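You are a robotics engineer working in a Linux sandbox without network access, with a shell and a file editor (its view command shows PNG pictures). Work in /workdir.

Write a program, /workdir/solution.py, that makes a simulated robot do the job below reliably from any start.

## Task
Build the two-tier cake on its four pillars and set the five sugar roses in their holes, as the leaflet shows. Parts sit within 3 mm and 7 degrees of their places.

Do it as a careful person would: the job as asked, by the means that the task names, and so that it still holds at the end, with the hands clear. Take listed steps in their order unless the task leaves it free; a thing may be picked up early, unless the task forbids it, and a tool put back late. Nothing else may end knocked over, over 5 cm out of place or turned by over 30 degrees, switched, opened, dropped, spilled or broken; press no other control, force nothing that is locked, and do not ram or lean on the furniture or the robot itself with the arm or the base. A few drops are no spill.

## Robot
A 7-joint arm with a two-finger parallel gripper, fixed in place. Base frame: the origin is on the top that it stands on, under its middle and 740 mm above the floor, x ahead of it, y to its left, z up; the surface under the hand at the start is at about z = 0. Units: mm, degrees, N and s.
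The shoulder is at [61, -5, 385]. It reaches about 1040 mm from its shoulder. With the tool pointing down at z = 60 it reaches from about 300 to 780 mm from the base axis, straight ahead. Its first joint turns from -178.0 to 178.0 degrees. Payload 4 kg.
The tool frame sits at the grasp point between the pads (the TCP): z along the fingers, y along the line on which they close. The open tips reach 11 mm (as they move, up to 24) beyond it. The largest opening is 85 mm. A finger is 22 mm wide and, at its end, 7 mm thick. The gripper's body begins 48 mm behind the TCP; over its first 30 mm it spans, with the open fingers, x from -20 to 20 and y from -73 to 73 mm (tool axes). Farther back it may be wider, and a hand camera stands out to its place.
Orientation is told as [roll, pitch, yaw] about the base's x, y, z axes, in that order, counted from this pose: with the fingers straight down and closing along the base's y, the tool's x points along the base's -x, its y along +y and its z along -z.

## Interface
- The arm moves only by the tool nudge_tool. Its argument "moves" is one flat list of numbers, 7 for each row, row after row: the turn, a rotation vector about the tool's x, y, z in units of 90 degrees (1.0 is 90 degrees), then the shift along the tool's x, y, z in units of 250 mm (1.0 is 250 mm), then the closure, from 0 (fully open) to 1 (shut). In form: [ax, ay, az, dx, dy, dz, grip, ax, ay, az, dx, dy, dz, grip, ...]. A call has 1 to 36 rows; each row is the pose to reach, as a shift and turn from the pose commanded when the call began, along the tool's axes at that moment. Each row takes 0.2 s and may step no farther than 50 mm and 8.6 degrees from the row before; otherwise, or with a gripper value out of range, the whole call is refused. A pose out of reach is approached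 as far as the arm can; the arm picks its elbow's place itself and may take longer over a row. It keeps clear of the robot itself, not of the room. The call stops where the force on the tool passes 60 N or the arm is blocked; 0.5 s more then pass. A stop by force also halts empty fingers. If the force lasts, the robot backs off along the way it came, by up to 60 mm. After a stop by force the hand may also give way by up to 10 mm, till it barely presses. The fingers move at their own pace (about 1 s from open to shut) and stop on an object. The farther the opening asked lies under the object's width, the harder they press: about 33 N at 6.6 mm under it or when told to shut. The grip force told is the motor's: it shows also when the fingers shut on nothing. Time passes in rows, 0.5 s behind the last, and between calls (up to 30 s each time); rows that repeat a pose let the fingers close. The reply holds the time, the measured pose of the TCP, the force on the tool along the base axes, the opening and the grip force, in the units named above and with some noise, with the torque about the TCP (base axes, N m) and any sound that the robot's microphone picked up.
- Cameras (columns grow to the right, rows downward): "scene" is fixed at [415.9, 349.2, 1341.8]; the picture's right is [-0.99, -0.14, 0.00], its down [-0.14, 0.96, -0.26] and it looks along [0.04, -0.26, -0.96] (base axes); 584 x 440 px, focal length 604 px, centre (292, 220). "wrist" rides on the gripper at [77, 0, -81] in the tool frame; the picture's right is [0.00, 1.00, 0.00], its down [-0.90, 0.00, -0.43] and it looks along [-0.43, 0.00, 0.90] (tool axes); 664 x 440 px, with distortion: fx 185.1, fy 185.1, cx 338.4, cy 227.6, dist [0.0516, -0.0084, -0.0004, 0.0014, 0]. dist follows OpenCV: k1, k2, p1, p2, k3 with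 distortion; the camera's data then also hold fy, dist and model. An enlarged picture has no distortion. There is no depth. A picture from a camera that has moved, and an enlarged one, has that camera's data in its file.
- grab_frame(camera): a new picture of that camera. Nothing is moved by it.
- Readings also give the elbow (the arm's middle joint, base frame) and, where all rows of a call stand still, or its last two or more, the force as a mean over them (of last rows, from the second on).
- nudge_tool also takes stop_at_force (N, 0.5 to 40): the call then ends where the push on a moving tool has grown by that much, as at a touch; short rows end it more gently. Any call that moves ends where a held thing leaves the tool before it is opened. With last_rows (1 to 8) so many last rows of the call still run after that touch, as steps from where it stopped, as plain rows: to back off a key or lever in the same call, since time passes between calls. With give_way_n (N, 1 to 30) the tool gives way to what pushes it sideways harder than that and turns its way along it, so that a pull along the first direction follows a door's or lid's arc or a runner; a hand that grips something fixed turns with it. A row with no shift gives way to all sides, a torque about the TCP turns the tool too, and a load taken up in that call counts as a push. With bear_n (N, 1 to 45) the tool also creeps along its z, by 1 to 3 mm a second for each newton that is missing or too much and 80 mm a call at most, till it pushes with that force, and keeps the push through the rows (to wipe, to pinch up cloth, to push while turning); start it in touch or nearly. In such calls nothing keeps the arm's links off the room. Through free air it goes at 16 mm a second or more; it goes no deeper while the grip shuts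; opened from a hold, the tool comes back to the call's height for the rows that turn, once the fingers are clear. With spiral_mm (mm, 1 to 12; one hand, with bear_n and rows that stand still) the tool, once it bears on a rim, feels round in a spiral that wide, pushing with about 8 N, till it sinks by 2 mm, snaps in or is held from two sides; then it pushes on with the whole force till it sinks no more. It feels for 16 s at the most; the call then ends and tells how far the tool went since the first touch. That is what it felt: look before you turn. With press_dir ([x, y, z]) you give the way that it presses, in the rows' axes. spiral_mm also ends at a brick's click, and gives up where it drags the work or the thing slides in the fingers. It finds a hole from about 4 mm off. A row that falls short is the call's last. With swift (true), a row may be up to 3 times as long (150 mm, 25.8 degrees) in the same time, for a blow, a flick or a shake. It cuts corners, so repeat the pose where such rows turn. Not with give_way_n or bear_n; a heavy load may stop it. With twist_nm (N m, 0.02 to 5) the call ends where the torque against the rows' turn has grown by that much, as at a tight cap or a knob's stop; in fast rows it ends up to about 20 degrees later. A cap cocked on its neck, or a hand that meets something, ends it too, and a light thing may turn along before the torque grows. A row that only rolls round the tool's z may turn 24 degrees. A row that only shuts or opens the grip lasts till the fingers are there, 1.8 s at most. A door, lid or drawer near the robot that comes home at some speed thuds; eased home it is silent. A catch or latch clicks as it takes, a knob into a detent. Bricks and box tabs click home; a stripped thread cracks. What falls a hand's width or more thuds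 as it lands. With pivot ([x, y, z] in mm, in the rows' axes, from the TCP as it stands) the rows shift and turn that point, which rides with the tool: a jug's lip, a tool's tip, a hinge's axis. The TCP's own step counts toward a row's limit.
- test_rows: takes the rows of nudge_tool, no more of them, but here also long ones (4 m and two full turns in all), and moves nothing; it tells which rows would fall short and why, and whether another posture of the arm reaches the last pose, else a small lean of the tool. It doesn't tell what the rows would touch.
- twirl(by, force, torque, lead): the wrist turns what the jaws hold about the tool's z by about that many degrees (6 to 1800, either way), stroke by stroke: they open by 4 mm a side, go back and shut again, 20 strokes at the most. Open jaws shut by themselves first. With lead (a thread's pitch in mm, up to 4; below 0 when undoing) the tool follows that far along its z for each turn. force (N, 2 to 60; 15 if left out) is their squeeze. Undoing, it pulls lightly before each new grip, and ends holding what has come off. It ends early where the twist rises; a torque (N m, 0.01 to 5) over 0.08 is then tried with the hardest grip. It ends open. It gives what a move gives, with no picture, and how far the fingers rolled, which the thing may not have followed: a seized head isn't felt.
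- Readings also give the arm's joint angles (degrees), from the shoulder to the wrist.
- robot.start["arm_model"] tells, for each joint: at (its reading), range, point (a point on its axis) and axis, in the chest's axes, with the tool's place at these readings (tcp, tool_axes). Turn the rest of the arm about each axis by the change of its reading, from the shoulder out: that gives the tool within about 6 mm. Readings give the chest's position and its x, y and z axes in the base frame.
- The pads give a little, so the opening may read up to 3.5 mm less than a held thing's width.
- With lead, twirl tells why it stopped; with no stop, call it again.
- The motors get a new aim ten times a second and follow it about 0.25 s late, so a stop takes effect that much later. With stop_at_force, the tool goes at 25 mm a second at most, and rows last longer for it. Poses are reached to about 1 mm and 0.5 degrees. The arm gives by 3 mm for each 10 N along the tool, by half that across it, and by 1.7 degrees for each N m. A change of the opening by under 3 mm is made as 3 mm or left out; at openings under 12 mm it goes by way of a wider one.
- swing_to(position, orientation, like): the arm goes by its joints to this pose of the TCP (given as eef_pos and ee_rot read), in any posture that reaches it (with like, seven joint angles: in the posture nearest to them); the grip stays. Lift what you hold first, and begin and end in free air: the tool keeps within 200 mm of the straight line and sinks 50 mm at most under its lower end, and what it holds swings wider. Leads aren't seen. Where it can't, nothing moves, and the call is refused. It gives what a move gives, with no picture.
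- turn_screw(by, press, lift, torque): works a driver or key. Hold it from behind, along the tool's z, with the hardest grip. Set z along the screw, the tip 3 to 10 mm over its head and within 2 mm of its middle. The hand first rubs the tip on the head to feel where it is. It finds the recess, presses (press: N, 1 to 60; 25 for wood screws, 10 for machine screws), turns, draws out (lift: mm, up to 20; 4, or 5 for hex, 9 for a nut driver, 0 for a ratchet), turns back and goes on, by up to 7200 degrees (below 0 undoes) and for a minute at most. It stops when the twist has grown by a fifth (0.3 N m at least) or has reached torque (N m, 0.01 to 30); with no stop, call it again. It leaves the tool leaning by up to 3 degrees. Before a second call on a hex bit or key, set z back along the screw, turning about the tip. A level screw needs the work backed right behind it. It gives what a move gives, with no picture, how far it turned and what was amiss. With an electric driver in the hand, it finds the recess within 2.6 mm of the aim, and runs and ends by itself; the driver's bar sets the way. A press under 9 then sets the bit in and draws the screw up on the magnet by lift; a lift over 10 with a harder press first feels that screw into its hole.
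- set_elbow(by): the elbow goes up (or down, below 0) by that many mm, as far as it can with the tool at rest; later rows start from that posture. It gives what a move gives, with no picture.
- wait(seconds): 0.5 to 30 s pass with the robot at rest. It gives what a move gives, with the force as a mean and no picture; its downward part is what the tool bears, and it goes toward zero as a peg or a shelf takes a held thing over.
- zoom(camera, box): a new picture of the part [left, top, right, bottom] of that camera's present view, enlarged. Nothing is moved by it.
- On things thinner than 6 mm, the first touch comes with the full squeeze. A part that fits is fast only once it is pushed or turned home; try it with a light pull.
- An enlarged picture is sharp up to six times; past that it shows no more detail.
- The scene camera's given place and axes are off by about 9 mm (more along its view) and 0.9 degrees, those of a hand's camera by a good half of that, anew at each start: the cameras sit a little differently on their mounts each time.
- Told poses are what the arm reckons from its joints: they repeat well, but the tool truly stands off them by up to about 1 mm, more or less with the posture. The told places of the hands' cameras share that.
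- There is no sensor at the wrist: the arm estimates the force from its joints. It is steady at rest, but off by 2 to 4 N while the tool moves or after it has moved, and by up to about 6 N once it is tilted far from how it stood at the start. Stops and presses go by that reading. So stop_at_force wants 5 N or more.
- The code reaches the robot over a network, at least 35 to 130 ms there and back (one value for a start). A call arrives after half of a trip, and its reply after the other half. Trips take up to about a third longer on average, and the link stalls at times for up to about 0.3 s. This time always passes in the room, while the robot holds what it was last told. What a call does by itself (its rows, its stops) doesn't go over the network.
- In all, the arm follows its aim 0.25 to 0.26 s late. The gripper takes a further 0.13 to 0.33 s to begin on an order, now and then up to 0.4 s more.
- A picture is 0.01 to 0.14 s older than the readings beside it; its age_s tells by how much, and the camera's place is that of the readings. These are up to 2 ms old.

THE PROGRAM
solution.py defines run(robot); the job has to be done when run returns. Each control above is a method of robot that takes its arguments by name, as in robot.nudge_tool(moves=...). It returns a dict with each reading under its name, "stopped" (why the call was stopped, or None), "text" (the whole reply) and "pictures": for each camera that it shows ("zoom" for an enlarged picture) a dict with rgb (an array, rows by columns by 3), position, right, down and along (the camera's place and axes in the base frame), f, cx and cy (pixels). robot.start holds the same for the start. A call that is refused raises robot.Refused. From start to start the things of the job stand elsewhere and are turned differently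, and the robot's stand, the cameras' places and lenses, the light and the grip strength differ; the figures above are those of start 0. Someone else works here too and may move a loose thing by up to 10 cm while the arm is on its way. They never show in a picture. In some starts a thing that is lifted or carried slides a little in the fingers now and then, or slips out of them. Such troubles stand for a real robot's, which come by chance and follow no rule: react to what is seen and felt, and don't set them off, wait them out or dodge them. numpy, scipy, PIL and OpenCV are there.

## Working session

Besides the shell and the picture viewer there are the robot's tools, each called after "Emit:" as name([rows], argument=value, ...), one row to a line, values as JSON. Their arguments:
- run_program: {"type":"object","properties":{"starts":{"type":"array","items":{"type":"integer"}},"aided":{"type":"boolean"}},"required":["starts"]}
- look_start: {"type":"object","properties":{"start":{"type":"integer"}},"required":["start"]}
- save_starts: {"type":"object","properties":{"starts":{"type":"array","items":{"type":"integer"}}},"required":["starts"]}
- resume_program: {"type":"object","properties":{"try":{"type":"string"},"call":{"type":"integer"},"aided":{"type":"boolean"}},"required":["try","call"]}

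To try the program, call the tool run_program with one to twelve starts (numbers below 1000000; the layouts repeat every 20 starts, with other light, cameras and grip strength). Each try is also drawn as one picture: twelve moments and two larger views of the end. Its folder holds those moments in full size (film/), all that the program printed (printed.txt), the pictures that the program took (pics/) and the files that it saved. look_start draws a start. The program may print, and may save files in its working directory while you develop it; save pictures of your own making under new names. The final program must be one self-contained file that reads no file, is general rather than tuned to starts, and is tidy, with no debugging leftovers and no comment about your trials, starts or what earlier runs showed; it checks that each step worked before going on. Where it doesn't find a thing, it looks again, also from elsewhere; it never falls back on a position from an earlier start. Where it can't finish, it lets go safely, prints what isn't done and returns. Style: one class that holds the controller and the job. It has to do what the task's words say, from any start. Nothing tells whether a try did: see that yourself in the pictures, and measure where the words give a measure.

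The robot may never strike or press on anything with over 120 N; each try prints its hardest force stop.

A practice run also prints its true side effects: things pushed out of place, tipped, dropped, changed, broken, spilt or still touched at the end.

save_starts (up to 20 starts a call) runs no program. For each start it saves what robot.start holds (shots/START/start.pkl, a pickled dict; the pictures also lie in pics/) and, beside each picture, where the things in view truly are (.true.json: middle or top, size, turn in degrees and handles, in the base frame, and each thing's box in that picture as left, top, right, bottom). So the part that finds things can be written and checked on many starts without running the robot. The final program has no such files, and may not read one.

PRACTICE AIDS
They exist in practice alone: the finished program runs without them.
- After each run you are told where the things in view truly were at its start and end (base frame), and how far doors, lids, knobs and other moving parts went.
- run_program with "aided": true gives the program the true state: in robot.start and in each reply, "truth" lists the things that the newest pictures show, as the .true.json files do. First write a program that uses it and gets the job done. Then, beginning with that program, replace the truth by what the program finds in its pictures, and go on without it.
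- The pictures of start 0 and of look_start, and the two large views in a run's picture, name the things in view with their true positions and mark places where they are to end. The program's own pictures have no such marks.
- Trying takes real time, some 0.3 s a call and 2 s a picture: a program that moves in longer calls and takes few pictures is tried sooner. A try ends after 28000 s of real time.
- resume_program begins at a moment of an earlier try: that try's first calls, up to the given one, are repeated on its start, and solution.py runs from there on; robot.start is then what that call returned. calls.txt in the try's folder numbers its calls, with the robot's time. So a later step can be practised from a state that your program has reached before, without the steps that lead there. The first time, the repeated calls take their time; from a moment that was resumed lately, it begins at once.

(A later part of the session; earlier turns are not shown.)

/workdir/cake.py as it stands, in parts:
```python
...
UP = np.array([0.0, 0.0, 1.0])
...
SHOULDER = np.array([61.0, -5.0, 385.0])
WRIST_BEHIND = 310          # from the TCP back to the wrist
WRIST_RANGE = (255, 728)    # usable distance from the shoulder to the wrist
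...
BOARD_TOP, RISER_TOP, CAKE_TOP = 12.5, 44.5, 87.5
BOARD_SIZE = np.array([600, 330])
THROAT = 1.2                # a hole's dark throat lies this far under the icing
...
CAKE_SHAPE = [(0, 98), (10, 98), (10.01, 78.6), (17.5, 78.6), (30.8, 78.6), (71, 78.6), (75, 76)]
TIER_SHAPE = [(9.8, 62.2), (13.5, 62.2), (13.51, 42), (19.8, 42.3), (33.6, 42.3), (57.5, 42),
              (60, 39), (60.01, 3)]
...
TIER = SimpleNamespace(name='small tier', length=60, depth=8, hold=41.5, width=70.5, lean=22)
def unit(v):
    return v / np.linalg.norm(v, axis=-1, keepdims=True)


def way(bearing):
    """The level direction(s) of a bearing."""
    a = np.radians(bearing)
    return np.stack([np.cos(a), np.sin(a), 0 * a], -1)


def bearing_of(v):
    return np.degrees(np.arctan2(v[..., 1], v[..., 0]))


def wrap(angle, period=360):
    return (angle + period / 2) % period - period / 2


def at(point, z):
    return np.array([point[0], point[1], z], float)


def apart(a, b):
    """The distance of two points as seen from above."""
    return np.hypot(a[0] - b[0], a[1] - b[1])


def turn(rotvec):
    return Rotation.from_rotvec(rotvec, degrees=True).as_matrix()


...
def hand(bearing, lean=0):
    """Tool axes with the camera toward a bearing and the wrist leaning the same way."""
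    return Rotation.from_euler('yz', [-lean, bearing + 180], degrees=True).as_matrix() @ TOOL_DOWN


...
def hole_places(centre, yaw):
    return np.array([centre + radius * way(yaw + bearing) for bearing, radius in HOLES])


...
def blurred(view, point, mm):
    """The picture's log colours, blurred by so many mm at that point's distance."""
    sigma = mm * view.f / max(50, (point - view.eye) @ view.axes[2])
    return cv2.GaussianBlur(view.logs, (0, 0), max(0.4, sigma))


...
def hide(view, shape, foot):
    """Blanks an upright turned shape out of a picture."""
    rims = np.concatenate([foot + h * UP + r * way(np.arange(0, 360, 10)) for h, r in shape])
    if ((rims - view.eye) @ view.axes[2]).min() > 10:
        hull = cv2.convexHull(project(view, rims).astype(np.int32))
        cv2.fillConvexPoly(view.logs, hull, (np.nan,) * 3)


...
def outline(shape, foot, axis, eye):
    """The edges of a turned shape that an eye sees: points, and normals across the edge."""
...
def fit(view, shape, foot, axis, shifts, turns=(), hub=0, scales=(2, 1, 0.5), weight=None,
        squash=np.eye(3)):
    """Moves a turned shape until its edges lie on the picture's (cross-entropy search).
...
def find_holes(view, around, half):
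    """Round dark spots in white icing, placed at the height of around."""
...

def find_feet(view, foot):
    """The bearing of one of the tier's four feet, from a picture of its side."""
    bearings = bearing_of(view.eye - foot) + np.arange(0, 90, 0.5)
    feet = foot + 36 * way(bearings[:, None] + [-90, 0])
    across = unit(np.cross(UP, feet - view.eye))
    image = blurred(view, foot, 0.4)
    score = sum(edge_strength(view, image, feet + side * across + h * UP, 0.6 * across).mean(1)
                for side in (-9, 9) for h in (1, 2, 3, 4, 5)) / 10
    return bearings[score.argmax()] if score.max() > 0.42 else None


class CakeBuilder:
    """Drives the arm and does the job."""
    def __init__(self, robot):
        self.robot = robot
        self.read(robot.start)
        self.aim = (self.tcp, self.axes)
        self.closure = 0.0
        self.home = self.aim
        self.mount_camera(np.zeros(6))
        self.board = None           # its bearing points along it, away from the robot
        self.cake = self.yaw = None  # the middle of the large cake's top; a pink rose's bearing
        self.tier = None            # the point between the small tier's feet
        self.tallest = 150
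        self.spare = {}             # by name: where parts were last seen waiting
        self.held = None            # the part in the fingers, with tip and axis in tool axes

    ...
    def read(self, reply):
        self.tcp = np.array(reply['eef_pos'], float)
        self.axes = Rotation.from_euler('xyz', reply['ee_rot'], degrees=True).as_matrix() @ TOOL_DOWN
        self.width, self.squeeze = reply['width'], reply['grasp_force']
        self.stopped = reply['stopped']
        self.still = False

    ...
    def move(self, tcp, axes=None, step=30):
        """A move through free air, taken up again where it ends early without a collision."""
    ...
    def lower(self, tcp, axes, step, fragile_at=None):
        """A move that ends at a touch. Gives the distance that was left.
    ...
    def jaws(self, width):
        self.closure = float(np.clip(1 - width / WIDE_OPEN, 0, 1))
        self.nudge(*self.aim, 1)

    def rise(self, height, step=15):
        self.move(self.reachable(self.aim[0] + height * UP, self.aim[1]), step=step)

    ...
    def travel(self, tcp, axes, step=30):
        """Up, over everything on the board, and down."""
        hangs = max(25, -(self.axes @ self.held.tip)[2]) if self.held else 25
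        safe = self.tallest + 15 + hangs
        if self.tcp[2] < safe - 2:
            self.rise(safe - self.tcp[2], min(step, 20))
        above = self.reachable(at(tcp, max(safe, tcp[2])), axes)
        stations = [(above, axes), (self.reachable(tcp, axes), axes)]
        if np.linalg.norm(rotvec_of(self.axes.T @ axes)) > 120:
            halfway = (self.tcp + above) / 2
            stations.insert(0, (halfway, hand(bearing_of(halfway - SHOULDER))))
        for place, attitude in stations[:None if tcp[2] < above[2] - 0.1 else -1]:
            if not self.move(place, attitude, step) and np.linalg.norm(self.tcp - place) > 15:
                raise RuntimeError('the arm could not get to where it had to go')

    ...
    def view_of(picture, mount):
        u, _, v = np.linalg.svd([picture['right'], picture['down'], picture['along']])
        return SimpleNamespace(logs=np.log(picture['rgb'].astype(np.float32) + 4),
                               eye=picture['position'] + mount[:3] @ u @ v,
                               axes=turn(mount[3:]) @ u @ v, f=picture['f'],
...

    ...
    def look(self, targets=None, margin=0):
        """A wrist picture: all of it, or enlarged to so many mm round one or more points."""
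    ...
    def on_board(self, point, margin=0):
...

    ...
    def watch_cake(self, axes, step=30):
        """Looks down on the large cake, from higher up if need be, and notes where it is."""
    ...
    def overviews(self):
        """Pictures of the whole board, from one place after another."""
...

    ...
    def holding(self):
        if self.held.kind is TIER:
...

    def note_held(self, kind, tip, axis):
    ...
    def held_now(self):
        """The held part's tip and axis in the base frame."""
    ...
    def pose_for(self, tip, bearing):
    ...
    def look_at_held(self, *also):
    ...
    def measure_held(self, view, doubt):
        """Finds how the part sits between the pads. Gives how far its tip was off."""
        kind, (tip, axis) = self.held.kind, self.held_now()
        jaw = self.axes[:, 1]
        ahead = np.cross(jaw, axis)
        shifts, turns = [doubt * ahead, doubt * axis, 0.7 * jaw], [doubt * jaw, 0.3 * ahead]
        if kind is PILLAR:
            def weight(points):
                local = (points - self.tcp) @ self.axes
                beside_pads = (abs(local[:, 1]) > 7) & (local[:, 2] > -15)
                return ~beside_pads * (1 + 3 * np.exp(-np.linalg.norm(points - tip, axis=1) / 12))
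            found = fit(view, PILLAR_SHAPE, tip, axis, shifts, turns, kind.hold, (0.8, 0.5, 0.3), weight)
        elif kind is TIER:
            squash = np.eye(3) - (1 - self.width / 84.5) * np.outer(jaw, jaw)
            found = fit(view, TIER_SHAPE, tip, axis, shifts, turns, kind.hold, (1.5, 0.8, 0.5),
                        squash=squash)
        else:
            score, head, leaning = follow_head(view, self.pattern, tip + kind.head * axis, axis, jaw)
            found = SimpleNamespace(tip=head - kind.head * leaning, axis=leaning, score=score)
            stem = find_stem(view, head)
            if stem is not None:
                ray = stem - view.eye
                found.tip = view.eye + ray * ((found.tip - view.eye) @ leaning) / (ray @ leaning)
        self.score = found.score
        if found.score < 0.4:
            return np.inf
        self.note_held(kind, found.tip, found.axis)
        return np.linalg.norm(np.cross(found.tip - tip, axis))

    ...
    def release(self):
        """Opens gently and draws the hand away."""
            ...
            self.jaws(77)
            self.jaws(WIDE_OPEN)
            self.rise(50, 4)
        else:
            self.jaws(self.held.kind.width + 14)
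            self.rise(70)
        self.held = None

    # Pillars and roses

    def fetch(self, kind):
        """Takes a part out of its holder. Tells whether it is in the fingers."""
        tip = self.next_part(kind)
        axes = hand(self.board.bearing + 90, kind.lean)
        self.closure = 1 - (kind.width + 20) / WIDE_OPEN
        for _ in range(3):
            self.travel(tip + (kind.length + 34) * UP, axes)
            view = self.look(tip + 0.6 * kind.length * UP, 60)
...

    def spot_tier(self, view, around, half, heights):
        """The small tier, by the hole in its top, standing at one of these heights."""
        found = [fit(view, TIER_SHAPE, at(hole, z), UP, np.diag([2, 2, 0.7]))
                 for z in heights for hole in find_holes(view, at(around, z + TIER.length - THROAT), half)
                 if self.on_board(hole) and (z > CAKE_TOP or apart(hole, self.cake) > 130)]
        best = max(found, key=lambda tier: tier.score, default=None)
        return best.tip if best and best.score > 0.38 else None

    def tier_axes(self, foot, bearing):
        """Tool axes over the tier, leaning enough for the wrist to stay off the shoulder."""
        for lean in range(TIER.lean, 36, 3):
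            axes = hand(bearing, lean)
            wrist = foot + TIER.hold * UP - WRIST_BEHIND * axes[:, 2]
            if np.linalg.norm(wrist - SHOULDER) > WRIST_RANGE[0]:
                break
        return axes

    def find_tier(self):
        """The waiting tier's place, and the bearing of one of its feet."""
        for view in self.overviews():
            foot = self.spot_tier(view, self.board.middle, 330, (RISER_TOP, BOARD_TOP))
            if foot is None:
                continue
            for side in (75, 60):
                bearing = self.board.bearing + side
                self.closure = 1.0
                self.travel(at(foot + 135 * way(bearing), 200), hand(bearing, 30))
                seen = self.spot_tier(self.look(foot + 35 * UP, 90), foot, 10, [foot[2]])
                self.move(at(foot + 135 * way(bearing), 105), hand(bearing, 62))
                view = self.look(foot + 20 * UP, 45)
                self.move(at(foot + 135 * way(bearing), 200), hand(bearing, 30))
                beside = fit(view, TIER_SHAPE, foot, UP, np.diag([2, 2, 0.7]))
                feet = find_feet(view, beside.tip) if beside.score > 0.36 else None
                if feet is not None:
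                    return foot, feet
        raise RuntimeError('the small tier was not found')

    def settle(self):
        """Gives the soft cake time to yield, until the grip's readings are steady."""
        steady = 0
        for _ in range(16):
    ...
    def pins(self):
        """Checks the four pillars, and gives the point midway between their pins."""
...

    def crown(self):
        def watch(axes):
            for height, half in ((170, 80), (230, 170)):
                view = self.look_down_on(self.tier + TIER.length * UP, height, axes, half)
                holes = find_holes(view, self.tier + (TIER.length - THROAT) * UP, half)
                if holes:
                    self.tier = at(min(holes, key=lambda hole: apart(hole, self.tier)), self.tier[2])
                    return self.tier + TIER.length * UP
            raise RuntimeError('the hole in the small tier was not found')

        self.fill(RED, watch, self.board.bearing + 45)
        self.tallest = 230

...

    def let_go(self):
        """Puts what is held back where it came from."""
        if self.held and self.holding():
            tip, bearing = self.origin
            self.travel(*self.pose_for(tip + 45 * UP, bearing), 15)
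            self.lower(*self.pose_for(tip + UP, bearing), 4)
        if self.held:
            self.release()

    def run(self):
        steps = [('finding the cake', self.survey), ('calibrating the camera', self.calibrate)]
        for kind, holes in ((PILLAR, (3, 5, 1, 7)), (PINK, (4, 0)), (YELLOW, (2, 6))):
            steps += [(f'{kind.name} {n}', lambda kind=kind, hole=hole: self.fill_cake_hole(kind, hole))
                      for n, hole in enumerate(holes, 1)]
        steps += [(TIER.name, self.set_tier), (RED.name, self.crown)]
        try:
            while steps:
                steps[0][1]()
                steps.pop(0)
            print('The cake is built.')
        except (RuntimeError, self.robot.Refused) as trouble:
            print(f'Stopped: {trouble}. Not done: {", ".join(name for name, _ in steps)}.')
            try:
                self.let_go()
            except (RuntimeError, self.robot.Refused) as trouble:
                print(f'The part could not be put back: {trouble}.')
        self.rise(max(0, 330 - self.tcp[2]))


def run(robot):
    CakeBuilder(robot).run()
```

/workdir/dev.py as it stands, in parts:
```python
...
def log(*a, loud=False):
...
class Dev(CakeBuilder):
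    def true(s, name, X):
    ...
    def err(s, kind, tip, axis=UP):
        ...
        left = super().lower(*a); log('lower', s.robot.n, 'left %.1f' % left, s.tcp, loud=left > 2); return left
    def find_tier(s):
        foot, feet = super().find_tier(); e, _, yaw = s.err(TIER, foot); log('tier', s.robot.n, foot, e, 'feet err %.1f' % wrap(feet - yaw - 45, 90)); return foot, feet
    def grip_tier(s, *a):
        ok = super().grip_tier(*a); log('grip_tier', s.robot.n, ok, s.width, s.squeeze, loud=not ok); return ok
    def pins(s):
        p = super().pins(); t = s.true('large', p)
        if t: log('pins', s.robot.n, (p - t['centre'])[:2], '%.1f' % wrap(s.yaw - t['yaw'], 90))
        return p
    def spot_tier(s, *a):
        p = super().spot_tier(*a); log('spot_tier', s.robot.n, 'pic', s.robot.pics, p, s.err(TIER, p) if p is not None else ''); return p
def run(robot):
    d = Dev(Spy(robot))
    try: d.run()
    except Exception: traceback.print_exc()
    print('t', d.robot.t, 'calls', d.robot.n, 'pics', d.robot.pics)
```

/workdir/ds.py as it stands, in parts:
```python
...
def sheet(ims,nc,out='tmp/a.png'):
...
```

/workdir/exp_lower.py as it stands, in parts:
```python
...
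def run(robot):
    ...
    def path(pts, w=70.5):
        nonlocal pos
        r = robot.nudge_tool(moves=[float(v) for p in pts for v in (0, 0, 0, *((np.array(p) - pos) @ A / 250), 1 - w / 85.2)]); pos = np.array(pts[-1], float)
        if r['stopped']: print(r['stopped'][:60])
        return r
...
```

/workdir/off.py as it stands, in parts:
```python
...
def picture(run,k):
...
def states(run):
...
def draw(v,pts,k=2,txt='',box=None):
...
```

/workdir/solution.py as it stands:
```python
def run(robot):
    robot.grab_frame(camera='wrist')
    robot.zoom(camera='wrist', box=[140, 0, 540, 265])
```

```bash
cd /workdir && for r in 025_start22 025_start39 026_start0 029_start0 033_start0 036_start0; do echo == $r; grep -B3 -A2 "the held" runs/$r/printed.txt | cut -c1-200 | head -9; done
```

```text
== 025_start22
r0 w 26.4 33.4 rel [-0. -1. 25.] [-1. -0. 25.] [-0.  0. 25.] 3
  STOP 203.9 stopped in row 6: the force on the tool changed by as much as was asked; the commanded pose now lies on the row's line, as far along as the tool got [389.6  50.  127.6] [388.  49. 115.] 2
tier grip 71.6 7.6
  STOP 341.7 stopped in row 7: the held thing left the tool; the commanded pose is now the measured one [246.5  86.  139.8] [247.  86. 205.] 79.0 0.0 [0.4, -0.4, 0.0]
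  held 69.1 0.0 [  2.   4. -66.] 0 175.0
  over 69.1 0.1 [-202.   44. -131.] 0 175.0
== 025_start39
r3 w 26.4 29.9 rel [ 0. -0. 25.] [-1.  0. 25.] [-3. -0. 25.] 0
  STOP 307.9 stopped in row 7: the force on the tool changed by as much as was asked; the commanded pose now lies on the row's line, as far along as the tool got [212.  165.9 115.8] [212. 166.  82.] 8
tier grip 69.9 4.3
  STOP 310.6 stopped in row 3: the held thing left the tool; the commanded pose is now the measured one [211.2 166.  143.7] [212. 166. 205.] 68.7 0.0 [0.5, 0.0, -1.5]
  held 68.7 0.0 [ -1.   0. -70.] 0 -129.0
  over 68.7 0.1 [-158. -137. -131.] 0 -129.0
== 026_start0
0 (0, 1.5, 0)
  STOP 323.6 stopped in row 7: the held thing left the tool; the commanded pose is now the measured one [224.   29.1 141.2] [224.  30. 195.] 69.1 0.0 [-0.2, -0.5, 0.5]
over 69.1 0.0 | [219.0, 34.0, 74.0] -178.0 0
low 69.1 0.0 | [219.0, 34.0, 74.0] -178.0 0
== 029_start0
3 (0, -2.2, 0)
  STOP 323.7 stopped in row 7: the held thing left the tool; the commanded pose is now the measured one [224.8  29.7 141. ] [224.  30. 195.] 69.1 0.0 [0.4, -1.5, 1.5]
over 69.1 0.1 | [224.0, 30.0, 74.0] -179.0 0
low 69.1 0.1 | [224.0, 30.0, 74.0] -179.0 0
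== 033_start0
97
  STOP 351.5 stopped in row 4: the held thing left the tool; the commanded pose is now the measured one [223.5  30.4 117.7] [224.  31. 122.] 73.2 11.6 [-0.2, -1.5, -1.8]
  STOP 379.8 stopped in row 4: the held thing left the tool; the commanded pose is now the measured one [222.4  31.3 121.9] [223.  31. 122.] 79.2 0.0 [-0.6, -1.1, -0.1]
69 45 [(71.3, 7.3), (70.1, 3.8), (70.1, 4.3)] [ -0.  -0. -25.] 0
69 -45 [(71.5, 8.1), (70.1, 4.0), (70.1, 4.3)] [ -0.  -0. -25.] 0
== 036_start0
  STOP 440.2 stopped in row 4: the held thing left the tool; the commanded pose is now the measured one [222.9  29.6  85.9] [223.  30.  86.] 72.7 3.6 [-0.8, -1.3, 0.4]
72 45 [(72.7, 5.2), (72.7, 4.0), (72.7, 4.0), (72.7, 4.4), (72.7, 4.4), (72.7, 4.0), '|', (72.0, 3.3), (72.0, 2.2), (72.0, 2.4), (72.0, 2.4)] [ -0.   0. -13.] 0
72 -45 [(72.7, 4.9), (72.7, 4.4), (72.7, 4.6), (72.7, 4.6), (72.7, 4.5), (72.7, 3.7), '|', (72.5, 2.5), (72.0, 2.6), (72.0, 2.5), (72.0, 2.3)] [  0.   0. -13.] 0
```

```bash
cd /workdir && python3 - <<'E'
s=open('cake.py').read()
def rep(a,b,n=1):
    global s
    assert s.count(a)==n,(a,s.count(a))
    s=s.replace(a,b)
a=s.index('    def spot_tier('); b=s.index('    def crown(')
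s=s[:a]+'''    def spot_tier(self, view, around, half, heights):
        """The small tier, by the hole in its top, standing at one of these heights."""
        found = [fit_tier(view, at(hole, z)) for z in heights
                 for hole in find_holes(view, at(around, z + TIER.length - THROAT), half)
                 if self.on_board(hole) and (z > CAKE_TOP) == (apart(hole, self.cake) < 100)]
        best = max(found, key=lambda tier: tier.score, default=None)
        return best if best and best.score > 0.38 else None

    def sight_feet(self, foot):
        """The bearing of one of the tier's feet, seen from the open side of the board."""
        self.closure = 1.0
        for side in (60, 45):
            bearing = self.board.bearing + side + apart(foot, SHOULDER) / 13
            beside = foot + 135 * way(bearing)
            self.travel(beside + 155 * UP, hand(bearing, 30))
            self.move(beside + 60 * UP, hand(bearing, 62))
            view = self.look(foot + 20 * UP, 45)
            self.move(beside + 155 * UP, hand(bearing, 30))
            tier = fit_tier(view, foot)
            feet = find_feet(view, tier) if tier.score > 0.36 else None
            if feet is not None:
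                return feet
        return None

    def find_tier(self):
        """The tier's place, wherever it stands, and the bearing of one of its feet."""
        for view in self.overviews():
            tier = self.spot_tier(view, self.board.middle, 330, (RISER_TOP, BOARD_TOP, SEAT))
            feet = self.sight_feet(tier.tip) if tier else None
            if feet is not None:
                return tier.tip, feet
        raise RuntimeError('the small tier was not found standing')

    def grip_tier(self, foot, feet):
        """Lifts the tier by its sides, the jaws in line with two feet. Tells whether it came."""
        outward = bearing_of(foot - SHOULDER)
        bearing = outward + wrap(feet - outward, 90)
        for lean in range(TIER.lean, 36, 3):   # enough to keep the wrist off the shoulder
            axes = hand(bearing, lean)
            wrist = foot + TIER.hold * UP - WRIST_BEHIND * axes[:, 2]
            if np.linalg.norm(wrist - SHOULDER) > WRIST_RANGE[0]:
                break
        self.closure = 0.0
        self.travel(foot + 92 * UP, axes)
        tier = self.spot_tier(self.look(foot + 35 * UP, 75), foot, 15, [foot[2]])
        if tier is None or apart(tier.tip, foot) > 8:
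            return False
        foot = at(tier.tip, tier.tip[2] if foot[2] > CAKE_TOP else foot[2])
        grip = foot + TIER.hold * tier.axis
        self.move(grip + 38 * UP, axes, 10)
        if self.lower(grip, axes, 4) > 3:
            self.rise(50, 4)
            return False
        self.jaws(TIER.width)
        self.note_held(TIER, foot, tier.axis)
        self.origin = (foot, bearing)
        self.rise(12, 2)
        if self.measure_held(self.look_at_held(), 3) < 6 and self.holding():
            self.tallest = PIN_TOP
            return True
        self.put_back()
        return False

    def cake_under(self, foot):
        """Measures the large cake past the tier's edge. Tells whether it is still there."""
        view = self.look(at(self.cake + 45 * way(bearing_of(self.axes[:, 0])), 60), 90)
        hide(view, [(8, 66), (62, 48)], foot)
        found = fit(view, CAKE_SHAPE, at(self.cake, BOARD_TOP), UP, 2 * np.eye(3)[:2])
        if found.score < 0.35 or apart(found.tip, self.cake) > 8:
            return False
        self.cake = at(found.tip, CAKE_TOP)
        return True

    def seat_tier(self):
        """Carries the tier to the pillars and sets its feet on their pins. Tells whether it could."""
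        bearing = self.origin[1] + wrap(self.yaw + 45 - self.origin[1], 90)
        self.travel(*self.pose_for(at(self.cake, PIN_TOP + 18), bearing), 12)
        for _ in range(3):
            if not self.holding() or self.measure_held(self.look_at_held(), 3) < 1.5:
                break
        if not (self.holding() and self.cake_under(self.held_now()[0])):
            self.put_back()
            if self.origin[0][2] < CAKE_TOP:
                self.watch_cake(hand(self.board.bearing + 45))
            return False
        self.move(*self.pose_for(at(self.cake, PIN_TOP + 8), bearing), 4)
        # Borne down on the pins' cones, it can't slip aside while the jaws open.
        self.move(*self.pose_for(at(self.cake, PIN_TOP - 6), bearing), 3)
        self.release()
        self.tallest = PIN_TOP + TIER.length
        return True

    def tier_seated(self):
        """Whether the tier is level, in the middle, and has its feet over the pillars."""
        seat = at(self.cake, SEAT)
        tier = self.spot_tier(self.look(seat + 35 * UP, 85), seat, 30, [SEAT])
        if tier is None or not self.cake_under(tier.tip):
            return False
        self.tier = at(tier.tip, SEAT)
        if np.linalg.norm(tier.tip - at(self.cake, SEAT)) > 3.5 or tilt_of(tier.axis) > 2.5:
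            return False
        feet = self.sight_feet(tier.tip)
        return feet is None or abs(wrap(feet - self.yaw - 45, 90)) < 6

    def set_tier(self):
        for _ in range(6):
            if self.grip_tier(*self.find_tier()) and self.seat_tier() and self.tier_seated():
                return
        raise RuntimeError('the small tier could not be seated')

'''+s[b:]
a=s.index('    def let_go('); b=s.index('    def run(self)')
s=s[:a]+s[b:]
rep('self.let_go()','self.put_back()')
rep('''    # Pillars and roses
''','''    def put_back(self):
        """Sets what is held down where it came from."""
        if self.held and self.holding():
            tip, bearing = self.origin
            if apart(self.held_now()[0], tip) > 10:
                self.travel(*self.pose_for(tip + 45 * UP, bearing), 12)
            self.lower(*self.pose_for(tip + UP, bearing), 4)
        if self.held:
            self.release()

    # Pillars and roses
''')
rep('''def find_feet(view, foot):
    """The bearing of one of the tier's four feet, from a picture of its side."""
    bearings = bearing_of(view.eye - foot) + np.arange(0, 90, 0.5)
    feet = foot + 36 * way(bearings[:, None] + [-90, 0])
    across = unit(np.cross(UP, feet - view.eye))
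    image = blurred(view, foot, 0.4)
''','''def fit_tier(view, foot):
    """The tier's pose near a place. On the pillars it may be tilted or ride high."""
    slack = 3 if foot[2] > CAKE_TOP else 0.1
    return fit(view, TIER_SHAPE, foot, UP, np.diag([2, 2, 0.6 + slack]), slack * np.eye(3)[:2], 30)


def find_feet(view, tier):
    """The bearing of one of the tier's four feet, from a picture of its side."""
    bearings = bearing_of(view.eye - tier.tip) + np.arange(0, 90, 0.5)
    spokes = 36 * way(bearings[:, None] + [-90, 0])
    feet = tier.tip + spokes - (spokes @ tier.axis)[..., None] * UP
    across = unit(np.cross(UP, feet - view.eye))
    image = blurred(view, tier.tip, 0.4)
''')
rep('''def wrap(''','''def tilt_of(axis):
    return np.degrees(np.arccos(min(1, axis[2])))


def wrap(''')
rep('''BOARD_SIZE =''','''SEAT, PIN_TOP = 139.5, 147.5  # where the tier's feet stand on the pillars; the pins' ends
BOARD_SIZE =''')
rep('self.tallest = 150','self.tallest = PIN_TOP')
rep('safe = self.tallest + 15 + hangs','safe = self.tallest + 18 + hangs')
rep('        self.score = found.score\n','')
rep('head=34','head=32'); rep('head=39','head=37')
open('cake.py','w').write(s)
E
python3 - <<'E'
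d=open('/workdir/dev.py').read()
a=d.index('    def find_tier'); b=d.index('def run(robot)')
d=d[:a]+'''    def find_tier(s):
        foot, feet = super().find_tier(); e, tilt, yaw = s.err(TIER, foot); log('tier', s.robot.n, foot, e, tilt, loud=s.tries > 0); s.tries += 1; return foot, feet
    tries = 0
    def sight_feet(s, foot):
        f = super().sight_feet(foot); e, tilt, yaw = s.err(TIER, foot); e = None if f is None else round(float(wrap(f - yaw - 45, 90)), 1); log('feet', s.robot.n, 'pic', s.robot.pics, 'err', e, loud=e is None or abs(e) > 2); return f
    def grip_tier(s, *a):
        ok = super().grip_tier(*a); log('grip_tier', s.robot.n, ok, s.width, s.squeeze, loud=not ok); return ok
    def cake_under(s, foot):
        ok = super().cake_under(foot); t = s.true('large', foot)
        if t: log('under', s.robot.n, 'pic', s.robot.pics, ok, (s.cake - t['centre'])[:2], '%.1f' % wrap(s.yaw - t['yaw'], 90), loud=not ok)
        if s.held: s.cake = s.cake + s.offset; s.offset = 0
        return ok
    offset = 0
    def tier_seated(s):
        ok = super().tier_seated(); a, b = s.true('large', s.cake), s.true('small tier', s.cake)
        if a and b: log('tier_seated', s.robot.n, ok, np.subtract(b['centre'], a['centre']), b['tilt'], wrap(b['yaw'] - a['yaw'], 90), loud=not ok)
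        return ok
    def spot_tier(s, *a):
        p = super().spot_tier(*a); log('spot_tier', s.robot.n, 'pic', s.robot.pics, *((p.tip, '%.1f %.2f' % (tilt_of(p.axis), p.score), s.err(TIER, p.tip, p.axis)) if p else [None])); return p
    def save(s):
        if not RESUME: pickle.dump({k: v for k, v in vars(s).items() if k != 'robot'}, open('state_%d.pkl' % s.robot.n, 'wb'))
    def fill_cake_hole(s, *a): s.save(); return super().fill_cake_hole(*a)
    def set_tier(s): s.save(); return super().set_tier()
    def crown(s): s.save(); return super().crown()
RESUME = None
'''+d[b:]
open('/workdir/dev.py','w').write(d)
E
cd /workdir; sed -i 's/^K=.*/&/' e2.py; python3 e2.py | awk '{print $1,$2,$3,$4,$0}' | sed 's/.*stem/stem/' | cut -c1-62 | paste - - | head -18; cat cake.py dev.py > solution.py
```

```text
stem [1.7 0.4 0.6] assumed [-0.2  0.   0. ] tilt est 0.9 true 	stem [ 0.7 -0.4 -0.7] assumed [-1.6  0.7  0.6] tilt est 0.4 tr
stem [ 1.4 -1.5  1.1] assumed [-1.6 -0.8  0.5] tilt est 1.7 tr	stem [ 7.1 -0.8 -5.9] assumed [-2.2  0.1 -0.1] tilt est 4.2 tr
stem [ 0.2 -0.7  0.9] assumed [-0.4 -0.1  0.5] tilt est 0.5 tr	stem [ 1.4 -0.5  1.2] assumed [ 0.4 -0.   0.7] tilt est 0.7 tr
stem [ 1.6 -1.3 -0.6] assumed [-0.5 -1.   0.6] tilt est 0.2 tr	stem [-3.   0.7  6.6] assumed [ 0.8  0.  -0. ] tilt est 1.9 tr
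stem [1.1 0.1 1.7] assumed [ 0.  -0.6  0.7] tilt est 0.3 true 	stem [ 0.6 -0.3  0.1] assumed [-0.6 -0.6  0.4] tilt est 1.0 tr
stem [-0.6 -1.1  2.2] assumed [ 0.1 -0.6  0.4] tilt est 0.2 tr	stem [ 0.3 -0.4  0. ] assumed [-0.6  0.1  0.9] tilt est 1.6 tr
stem [-0.5 -0.2  1.5] assumed [-1.9  0.1  0.9] tilt est 1.2 tr	stem [-0.9 -0.8  1.7] assumed [-1.7 -1.5  1.2] tilt est 0.2 tr
stem [-1.1 -0.2  1.9] assumed [-1.9 -0.4  1.1] tilt est 0.3 tr	stem [-3.   0.2  4. ] assumed [-2.6 -1.6  1.1] tilt est 1.6 tr
stem [-0.3 -0.2  1.9] assumed [-2.2 -0.5  1.5] tilt est 1.8 tr	stem [-1.6  0.3  2.5] assumed [-2.6  0.3  0.9] tilt est 0.9 tr
stem [ 2.7 -0.7 -1.8] assumed [-2.8 -0.8  0.7] tilt est 3.1 tr	stem [-0.4 -0.   0.8] assumed [-2.5 -0.5  1.1] tilt est 0.4 tr
stem [-1.2 -0.6  0.9] assumed [-2.2 -1.   0.4] tilt est 0.2 tr	stem [-0.1 -0.8  1.2] assumed [-1.4 -1.2  0.7] tilt est 0.1 tr
stem [-1.6 -0.   1.8] assumed [-2.3 -0.6  0.4] tilt est 1.0 tr	stem [-1.  -1.1  2.5] assumed [-1.2 -0.2  0.5] tilt est 1.9 tr
stem [-0.1  0.6  0.2] assumed [-2.1 -0.   0.3] tilt est 0.9 tr	stem [0.7 1.  0.7] assumed [-2.4  0.6  0.3] tilt est 2.9 true 
stem [ 6.6  0.  -3.6] assumed [-2.3 -0.1  0.1] tilt est 5.5 tr	stem [1.9 0.4 0.7] assumed [-1.4 -0.6  0.9] tilt est 1.2 true 
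stem [ 1.7 -0.3 -1.2] assumed [-1.3 -0.   0.1] tilt est 0.2 tr	stem [ 1.9 -1.4  0.3] assumed [-0.8  0.   0.7] tilt est 0.3 tr
stem [ 5.7  0.3 -2.4] assumed [-0.3  0.3  0.6] tilt est 7.3 tr	stem [0.3 1.5 3. ] assumed [-1.  -2.2  0.3] tilt est 3.1 true 
stem [ 1.  -0.1  1.5] assumed [-0.5  0.1  0.4] tilt est 1.2 tr	stem [-0.6  1.1  0.5] assumed [-0.8  0.7  0.2] tilt est 0.1 tr
stem [-0.4  0.9  1.1] assumed [ 0.2 -0.3  0.1] tilt est 0.9 tr	stem [-0.3  0.5  2.2] assumed [ 0.9 -0.2 -0. ] tilt est 3.0 tr
```

Emit:
run_program(starts=[46,53,61,69], aided=true)

```text
start 46: the program ran to its end; ended at 375 s after 298 calls; force stops 0; side effects: none; picture: runs/049_start46/film.png
truly, at the start (base frame, mm): large iced cake middle [426.0, -27.0, 50.0], turned 101.0 degrees; cake pillar middle [603.0, 85.0, 73.0], turned 178.0 degrees; cake pillar middle [602.0, 36.0, 73.0], turned 178.0 degrees; cake pillar middle [600.0, -16.0, 73.0], turned 178.0 degrees; cake pillar middle [598.0, -65.0, 73.0], turned 178.0 degrees; pink sugar rose middle [695.0, 147.0, 39.0], turned 178.0 degrees; pink sugar rose middle [689.0, -18.0, 39.0], turned 178.0 degrees; yellow sugar rose middle [693.0, 92.0, 39.0], turned 178.0 degrees; yellow sugar rose middle [687.0, -73.0, 39.0], turned 178.0 degrees; small iced cake middle [237.0, 53.0, 74.0], turned 178.0 degrees; red sugar rose middle [691.0, 37.0, 42.0], turned 178.0 degrees; wooden pastry board middle [441.0, 46.0, 6.0], turned 178.0 degrees; pillar holder middle [600.0, 10.0, 29.0], turned 178.0 degrees; rose holder middle [691.0, 37.0, 25.0], turned 178.0 degrees; beech riser middle [237.0, 53.0, 28.0], turned 178.0 degrees
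truly, at the end (base frame, mm): large iced cake middle [426.0, -27.0, 50.0], turned 101.0 degrees; pink sugar rose middle [486.0, -14.0, 88.0], turned 103.0 degrees; yellow sugar rose middle [414.0, 33.0, 88.0], turned -169.0 degrees; small iced cake middle [425.0, -27.0, 169.0], turned -168.0 degrees; red sugar rose middle [425.0, -27.0, 203.0], turned 133.0 degrees; wooden pastry board middle [441.0, 46.0, 6.0], turned 178.0 degrees; pillar holder middle [600.0, 10.0, 29.0], turned 178.0 degrees; beech riser middle [237.0, 53.0, 28.0], turned 178.0 degrees; tiered cake leaflet middle [556.0, -299.0, 133.0], turned -176.0 degrees; rose holder middle [691.0, 37.0, 25.0], turned 178.0 degrees
STOP 250 313.6 [236.5, 54.2, 99.6] 75.3 16.3 [-0.1, -1.6, -1.4] stopped in row 6: the held t
SLID 253 small tier [ 1.6  1.3 14.4] tilt 0 est err [-1.   0.3  1.4]
STOP 260 328.7 [426.7, -20.6, 197.0] 71.1 3.1 [-0.7, 0.3, -0.2] stopped in row 5: the held t
The cake is built.
t 375.0 calls 298 pics 69

start 53: the program ran to its end; ended at 437 s after 328 calls; force stops 0; side effects: none; picture: runs/049_start53/film.png
truly, at the start (base frame, mm): large iced cake middle [420.0, 47.0, 50.0], turned -87.0 degrees; cake pillar middle [600.0, 43.0, 73.0], turned 180.0 degrees; cake pillar middle [601.0, -6.0, 73.0], turned 180.0 degrees; cake pillar middle [600.0, -58.0, 73.0], turned 180.0 degrees; cake pillar middle [599.0, -107.0, 73.0], turned 180.0 degrees; pink sugar rose middle [690.0, 108.0, 39.0], turned 180.0 degrees; pink sugar rose middle [689.0, -57.0, 39.0], turned 180.0 degrees; yellow sugar rose middle [690.0, 53.0, 39.0], turned 180.0 degrees; yellow sugar rose middle [689.0, -112.0, 39.0], turned 180.0 degrees; small iced cake middle [234.0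, 0.0, 74.0], turned 180.0 degrees; red sugar rose middle [689.0, -2.0, 42.0], turned 180.0 degrees; tiered cake leaflet middle [618.0, -313.0, 133.0], turned -175.0 degrees; pillar holder middle [599.0, -32.0, 29.0], turned 180.0 degrees; wooden pastry board middle [439.0, -1.0, 6.0], turned 180.0 degrees
truly, at the end (base frame, mm): large iced cake middle [420.0, 47.0, 50.0], turned -87.0 degrees; pink sugar rose middle [359.0, 44.0, 88.0], turned 93.0 degrees; pink sugar rose middle [481.0, 50.0, 88.0], turned 106.0 degrees; yellow sugar rose middle [416.0, 108.0, 88.0], turned -164.0 degrees; small iced cake middle [419.0, 47.0, 169.0], turned -177.0 degrees; red sugar rose middle [419.0, 48.0, 203.0], turned 128.0 degrees; wooden pastry board middle [439.0, -1.0, 6.0], turned 180.0 degrees; beech riser middle [234.0, 0.0, 28.0], turned 180.0 degrees; pillar holder middle [599.0, -32.0, 29.0], turned 180.0 degrees; rose holder middle [688.0, -3.0, 25.0], turned 179.0 degrees
SLID 92 pillar [1.2 0.2 4.3] tilt 1 est err [-0.8  0.4  2.1]
STOP 249 330.3 [233.3, -0.9, 99.0] 75.1 1.9 [0.6, 0.1, -2.0] stopped in row 7: the held t
SLID 252 small tier [ 6.9 -0.4 11.5] tilt 0 est err [-0.7 -1.2  1. ]
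STOP 253 334.8 [232.5, -1.5, 144.1] 70.4 0.0 [0.0, -0.2, -0.3] stopped in row 5: the held t
tier 270 [233.2  -1.   45.3] [-0.8 -1.   1.3] 0
SLID 280 small tier [ 5.6  0.7 12.3] tilt 0 est err [-0.7 -0.8  1.2]
SLID 284 small tier [ 8.3  1.1 17.8] tilt 0 est err [-0.6 -0.4  0.7]
The cake is built.
t 436.6 calls 328 pics 75

start 61: the program ran to its end; ended at 393 s after 298 calls; force stops 0; side effects: none; picture: runs/049_start61/film.png
truly, at the start (base frame, mm): large iced cake middle [492.0, 54.0, 50.0], turned 177.0 degrees; cake pillar middle [657.0, 119.0, 73.0], turned 177.0 degrees; cake pillar middle [655.0, 70.0, 73.0], turned 177.0 degrees; cake pillar middle [651.0, 18.0, 73.0], turned 177.0 degrees; cake pillar middle [648.0, -31.0, 73.0], turned 177.0 degrees; pink sugar rose middle [750.0, 178.0, 39.0], turned 177.0 degrees; pink sugar rose middle [740.0, 14.0, 39.0], turned 177.0 degrees; yellow sugar rose middle [747.0, 123.0, 39.0], turned 177.0 degrees; yellow sugar rose middle [737.0, -41.0, 39.0], turned 177.0 degrees; small iced cake middle [290.0, 96.0, 74.0], turned 177.0 degrees; red sugar rose middle [744.0, 69.0, 42.0], turned 177.0 degrees; tiered cake leaflet middle [546.0, -236.0, 133.0], turned 178.0 degrees; pillar holder middle [652.0, 44.0, 29.0], turned 177.0 degrees; wooden pastry board middle [494.0, 83.0, 6.0], turned 177.0 degrees
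truly, at the end (base frame, mm): large iced cake middle [493.0, 54.0, 50.0], turned 177.0 degrees; cake pillar middle [468.0, 81.0, 92.0], turned 72.0 degrees; cake pillar middle [465.0, 30.0, 92.0], turned 135.0 degrees; cake pillar middle [519.0, 78.0, 92.0], turned 133.0 degrees; pink sugar rose middle [431.0, 57.0, 88.0], turned 109.0 degrees; pink sugar rose middle [555.0, 51.0, 88.0], turned 91.0 degrees; yellow sugar rose middle [497.0, 115.0, 88.0], turned 177.0 degrees; yellow sugar rose middle [489.0, -8.0, 88.0], turned 176.0 degrees; small iced cake middle [491.0, 54.0, 169.0], turned 177.0 degrees; red sugar rose middle [491.0, 53.0, 203.0], turned 132.0 degrees; wooden pastry board middle [494.0, 83.0, 6.0], turned 177.0 degrees; pillar holder middle [655.0, 44.0, 29.0], turned 176.0 degrees; beech riser middle [290.0, 96.0, 28.0], turned 177.0 degrees; tiered cake leaflet middle [546.0, -236.0, 133.0], turned 178.0 degrees; rose holder middle [746.0, 69.0, 25.0], turned 176.0 degrees
truly, parts that move: door lever turns from 0 (shut) to 40 (open) degrees: -0 at the start, -0 to -0 on the way, -0 at the end
The cake is built.
t 393.1 calls 298 pics 68

start 69: the program ran to its end; ended at 384 s after 315 calls; force stops 0; side effects: none; picture: runs/049_start69/film.png
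truly, at the start (base frame, mm): large iced cake middle [489.0, 43.0, 50.0], turned 178.0 degrees; cake pillar middle [652.0, 111.0, 73.0], turned 178.0 degrees; cake pillar middle [651.0, 62.0, 73.0], turned 178.0 degrees; cake pillar middle [648.0, 10.0, 73.0], turned 178.0 degrees; cake pillar middle [646.0, -39.0, 73.0], turned 178.0 degrees; pink sugar rose middle [745.0, 172.0, 39.0], turned 178.0 degrees; pink sugar rose middle [738.0, 7.0, 39.0], turned 178.0 degrees; yellow sugar rose middle [742.0, 117.0, 39.0], turned 178.0 degrees; yellow sugar rose middle [735.0, -48.0, 39.0], turned 178.0 degrees; small iced cake middle [285.0, 81.0, 74.0], turned 178.0 degrees; red sugar rose middle [740.0, 62.0, 42.0], turned 178.0 degrees; tiered cake leaflet middle [446.0, -243.0, 133.0], turned -177.0 degrees
truly, at the end (base frame, mm): large iced cake middle [489.0, 43.0, 50.0], turned 178.0 degrees; pink sugar rose middle [427.0, 45.0, 88.0], turned 88.0 degrees; pink sugar rose middle [550.0, 42.0, 88.0], turned 87.0 degrees; yellow sugar rose middle [492.0, 105.0, 88.0], turned 176.0 degrees; small iced cake middle [489.0, 43.0, 169.0], turned 179.0 degrees; red sugar rose middle [489.0, 42.0, 203.0], turned 131.0 degrees; wooden pastry board middle [490.0, 73.0, 6.0], turned 178.0 degrees; pillar holder middle [651.0, 36.0, 29.0], turned 177.0 degrees; beech riser middle [285.0, 81.0, 28.0], turned 178.0 degrees; tiered cake leaflet middle [446.0, -243.0, 133.0], turned -177.0 degrees; rose holder middle [741.0, 63.0, 25.0], turned 177.0 degrees
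SLID 82 pillar [-3.1  0.   0.1] tilt 0 est err [-0.2 -0.2  0. ]
SLID 189 pink rose [-0.8  0.   0.4] tilt 3 est err [1.7 1.6 1.3]
SLID 193 pink rose [-1.  -0.2  0.8] tilt 3 est err [1.3 1.3 1. ]
SLID 215 yellow rose [-1.9 -0.6  0.5] tilt 5 est err [-1.   1.3  0.2]
SLID 219 yellow rose [-0.9 -0.9 -0.1] tilt 5 est err [-0.8  0.5 -0.3]
The cake is built.
t 384.1 calls 315 pics 76
```

```bash
cd /workdir && for s in 46 53 61 69; do echo == $s; awk '/^spot_tier/{c++} c>=2' runs/049_start$s/log.txt | awk '/^tier_seated/{print; exit} {print}' | grep -v "^STOP\|^SLID\|^lower" | sed 's/nudge_tool//; s/stopped in//' | cut -c1-118 | sed -n '3,9p;/under/p;/tier_seated/p;/^feet/p;/^held/p' | uniq; done
```

```text
== 46
    248  309.9 [236.5, 53.7, 86.8] 84.9 0.1 [1.3, -0.9, 0.6] 
    249  311.8 [236.4, 53.6, 87.0] 80.4 0.0 [0.0, -1.0, -0.1] 
    250  313.6 [236.5, 54.2, 99.6] 75.3 16.3 [-0.1, -1.6, -1.4]  row 6: the held thing left the tool; the commande
    251  314.9 [236.4, 54.3, 99.3] 70.5 4.2 [-0.4, -1.5, 0.8] 
held 253 pic 58 small tier d 4.5 [15.8 -0.3 51.8] [ 0.3 -0.1] err [-1.   0.3  1.4] 0 70.5
grip_tier 253 True 70.5 4.2
    254  319.0 [235.5, 53.3, 219.0] 69.9 2.9 [-0.4, -0.9, -4.8] 
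held 257 pic 59 small tier d 0.8 [16.6 -0.1 51.6] [-0.1 -0.4] err [-0.1  0.3  1. ] 0 69.9
under 258 pic 60 True [-1.1  2.3] 0.4
under 267 pic 62 True [-1.2  2.3] 0.4
feet 273 pic 63 err -1.0
tier_seated 273 True [ -1.   1. 119.] 0 1.0
== 53
    247  326.6 [233.0, -1.2, 86.7] 85.3 0.1 [-0.1, 1.2, -0.4] 
    248  328.0 [233.3, -0.9, 87.9] 73.4 6.2 [0.5, 0.8, 4.4] 
    249  330.3 [233.3, -0.9, 99.0] 75.1 1.9 [0.6, 0.1, -2.0]  row 7: the held thing left the tool; the commande
    250  332.0 [233.0, -1.5, 99.7] 71.7 0.4 [0.2, 0.4, -0.6] 
held 252 pic 57 small tier d 0.8 [20.7  0.3 50.6] [0.1 0.1] err [-0.7 -1.2  1. ] 0 72.1
grip_tier 252 True 72.1 5.9
    253  334.8 [232.5, -1.5, 144.1] 70.4 0.0 [0.0, -0.2, -0.3]  row 5: the held thing left the tool; the commande
feet 270 pic 61 err -0.5
held 280 pic 63 small tier d 0.9 [19.7  0.4 51.4] [0.1 0.1] err [-0.7 -0.8  1.2] 0 71.7
held 284 pic 64 small tier d 0.9 [22.9  0.6 57.1] [-0.2 -0.1] err [-0.6 -0.4  0.7] 0 70.7
under 285 pic 65 True [-1.7 -0.4] -0.2
under 293 pic 67 True [-1.6  0.2] -0.2
feet 303 pic 69 err -0.8
tier_seated 303 True [ -1.   0. 119.] 0 0.0
== 61
    250  329.6 [289.9, 95.6, 87.3] 85.2 0.1 [-0.9, 0.7, 0.9] 
    251  331.0 [290.8, 96.1, 88.7] 72.4 7.5 [0.8, 1.1, 6.1] 
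    252  333.0 [290.3, 95.3, 98.7] 71.2 3.0 [-0.2, 0.8, -3.2] 
held 254 pic 57 small tier d 1.3 [17.   0.6 40.8] [-0.7 -0.6] err [1.6 0.8 1.5] 0 71.2
grip_tier 254 True 71.2 3.2
    255  337.1 [290.7, 95.4, 210.6] 71.2 3.1 [0.1, 0.9, -3.1] 
    256  341.3 [493.0, 53.7, 209.4] 71.2 3.3 [-1.4, 1.6, -3.4] 
held 258 pic 58 small tier d 0.4 [16.6  0.8 40.9] [ 0.1 -0.3] err [ 1.  -0.   1.5] 1 71.2
under 259 pic 59 True [ 0.4 -0.2] -0.7
under 267 pic 61 True [-0.7 -0. ] -0.7
feet 273 pic 62 err 0.3
tier_seated 273 True [ -2.   0. 119.] 0 0.0
== 69
    267  323.6 [286.3, 81.9, 86.9] 84.8 0.1 [-0.2, -3.4, 0.0] 
    268  324.8 [287.0, 82.2, 87.7] 74.0 8.5 [-0.3, -2.0, 4.8] 
    269  326.5 [286.6, 82.3, 98.7] 71.3 3.1 [-0.6, -2.2, -3.1] 
held 271 pic 65 small tier d 1.0 [16.3  0.2 40. ] [-0.8 -0.4] err [0.3 0.9 1.3] 0 71.3
grip_tier 271 True 71.3 3.1
    272  330.4 [286.4, 82.4, 209.1] 71.3 2.9 [-1.9, -3.1, -3.4] 
    273  334.6 [491.1, 44.0, 208.3] 71.3 2.9 [-1.9, -2.4, -5.0] 
held 275 pic 66 small tier d 0.3 [16.3  0.4 40.4] [ 0.1 -0.1] err [0.8 1.  1. ] 1 71.3
under 276 pic 67 True [0.7 0.8] -0.9
under 284 pic 69 True [0.5 1.7] -0.9
feet 290 pic 70 err 0.6
tier_seated 290 True [  0.   0. 119.] 0 1.0
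```

```bash
cd /workdir && cat > e3.py <<'E'
from off import *
import sys
for run in sys.argv[1:]:
    L=open('runs/%s/log.txt'%run).read()
    m=re.search(r'^mount \[.*?\] \[(.*?)\] (\S+)',L,re.M); cake=np.array(m.group(1).split(),float); yaw=float(m.group(2))
    st=states(run)[0]; T=[t for t in st['truth'] if 'large' in t['name']][0]['centre']
    S=[]
    for k in range(3,9):
        v=view(run,k); v0=CakeBuilder.view_of(picture(run,k),np.zeros(6))
        if v.f<250 or apart(v.eye,cake)>125: continue
        for h in find_holes(v,cake-THROAT*UP,75):
            g=np.linalg.norm(hole_places(cake,yaw)-h,axis=1)
            if g.min()<3: S.append((g.argmin(),v0.eye,v0.axes,unit(v.axes@(h-v.eye)),k))
    index,eyes,axes,rays,ks=map(np.array,zip(*S))
    def misses(x,free):
        tilt=turn([x[10]*free,x[11]*free,0]); H=x[6:9]+(hole_places(0,x[9])[index])@tilt.T
        holes=np.einsum('nij,nj->ni',axes,H-eyes)
        return np.r_[np.cross((holes-x[:3])@turn(x[3:6]).T,rays).ravel(),x[:6]/50,x[10:]/50]
    for free in (0,1):
        s=least_squares(misses,np.r_[np.zeros(6),cake,yaw,0,0],args=(free,))
        print(run[-2:],sorted(set(ks.tolist())),len(S),'std %.3f'%s.fun.std(),s.x[:6],'err',s.x[6:9]-[T[0],T[1],86.3],'tilt',s.x[10:])
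E
python3 e3.py 049_start46 049_start53 049_start61 049_start69 045_start60 045_start67 043_start51
```

```text
46 [3, 4, 5, 6] 32 std 0.042 [-1.18  0.28  2.92 -0.04  0.39 -0.11] err [-0.68  1.6   0.73] tilt [0. 0.]
46 [3, 4, 5, 6] 32 std 0.038 [-1.17  0.29  2.92 -0.04  0.39 -0.09] err [-0.68  1.59  0.73] tilt [ 0.13 -0.01]
53 [3, 4, 5, 6, 7, 8] 43 std 0.057 [-1.55  3.66  3.92  0.51 -0.16  0.4 ] err [-1.25 -0.7   0.59] tilt [0. 0.]
53 [3, 4, 5, 6, 7, 8] 43 std 0.055 [-1.54  3.6   3.91  0.52 -0.16  0.39] err [-1.24 -0.7   0.55] tilt [-0.04  0.11]
61 [3, 4, 5, 6, 7, 8] 41 std 0.081 [ 1.48 -4.76  0.02  0.35  0.15 -0.13] err [ 1.04 -0.52  0.87] tilt [0. 0.]
61 [3, 4, 5, 6, 7, 8] 41 std 0.078 [ 1.49 -4.8   0.02  0.36  0.15 -0.15] err [ 1.04 -0.51  0.85] tilt [-0.14  0.02]
69 [3, 4, 5, 6, 7, 8] 41 std 0.145 [-2.92 -1.57 11.59  0.55 -0.2  -0.  ] err [1.01 0.65 0.18] tilt [0. 0.]
69 [3, 4, 5, 6, 7, 8] 41 std 0.145 [-2.92 -1.6  11.58  0.56 -0.2  -0.01] err [1.02 0.65 0.16] tilt [-0.03  0.06]
60 [3, 4, 5, 6, 7, 8] 43 std 0.064 [ 2.85  0.81  1.54  0.14 -0.27 -0.15] err [-1.25 -0.78  0.57] tilt [0. 0.]
60 [3, 4, 5, 6, 7, 8] 43 std 0.058 [ 2.86  0.73  1.52  0.16 -0.26 -0.18] err [-1.23 -0.78  0.51] tilt [-0.1   0.17]
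67 [3, 4, 5, 6, 7, 8] 41 std 0.107 [ 0.54  1.11 -7.37 -0.42 -0.32  0.56] err [0.77 0.96 1.27] tilt [0. 0.]
67 [3, 4, 5, 6, 7, 8] 41 std 0.106 [ 0.54  1.12 -7.36 -0.42 -0.31  0.55] err [0.77 0.96 1.28] tilt [-0.04 -0.04]
51 [3, 4, 5, 6, 7, 8] 41 std 0.055 [-0.35 -0.23  0.01 -0.19 -0.29  0.35] err [0.19 1.25 1.41] tilt [0. 0.]
51 [3, 4, 5, 6, 7, 8] 41 std 0.053 [-0.35 -0.22  0.01 -0.2  -0.29  0.36] err [0.2  1.25 1.41] tilt [0.05 0.1 ]
```

```bash
cd /workdir && cat > e4.py <<'E'
from off import *
from ds import sheet
run='049_start46'; st=[s for s in states(run) if s['kind']=='small tier'][-1]
v=view(run,59); tip=st['tcp']+st['axes']@st['tip']; axis=st['axes']@st['axis']; jaw=st['axes'][:,1]; ahead=np.cross(jaw,axis)
sq=np.eye(3)-(1-st['width']/84.5)*np.outer(jaw,jaw)
f=fit(v,TIER_SHAPE,tip,axis,[3*ahead,3*axis,0.7*jaw],[3*jaw,0.3*ahead],41.5,(1.5,.8,.5),squash=sq)
p=outline(TIER_SHAPE,f.tip,f.axis,v.eye)[0]; p=f.tip+(p-f.tip)@sq
print(f, [(t['name'],t['centre']) for t in st['truth'] if 'iced' in t['name']])
a=draw(v,p,1.5,'',(660,660))
v=view(run,60); hide(v,[(8,66),(62,48)],f.tip); c=np.array([425.3,-25.4,12.5])
g=fit(v,CAKE_SHAPE,c,UP,2*np.eye(3)[:2]); print(g)
print(fit(v,CAKE_SHAPE,c,UP,2*np.eye(3)))
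sheet([a,draw(v,outline(CAKE_SHAPE,g.tip,UP,v.eye)[0],1.5,'',(660,660))],2)
E
python3 e4.py
```

```text
namespace(tip=array([425.93, -24.6 , 164.96]), axis=array([-0.  , -0.01,  1.  ]), score=np.float64(0.5096643480116454)) [('large iced cake', [426.0, -27.0, 50.0]), ('small iced cake', [426.0, -25.0, 194.0])]
namespace(tip=array([424.86, -24.7 ,  12.5 ]), axis=array([0., 0., 1.]), score=np.float64(0.5141056093450351))
namespace(tip=array([424.91, -24.62,  13.12]), axis=array([0., 0., 1.]), score=np.float64(0.5144654595972927))
```

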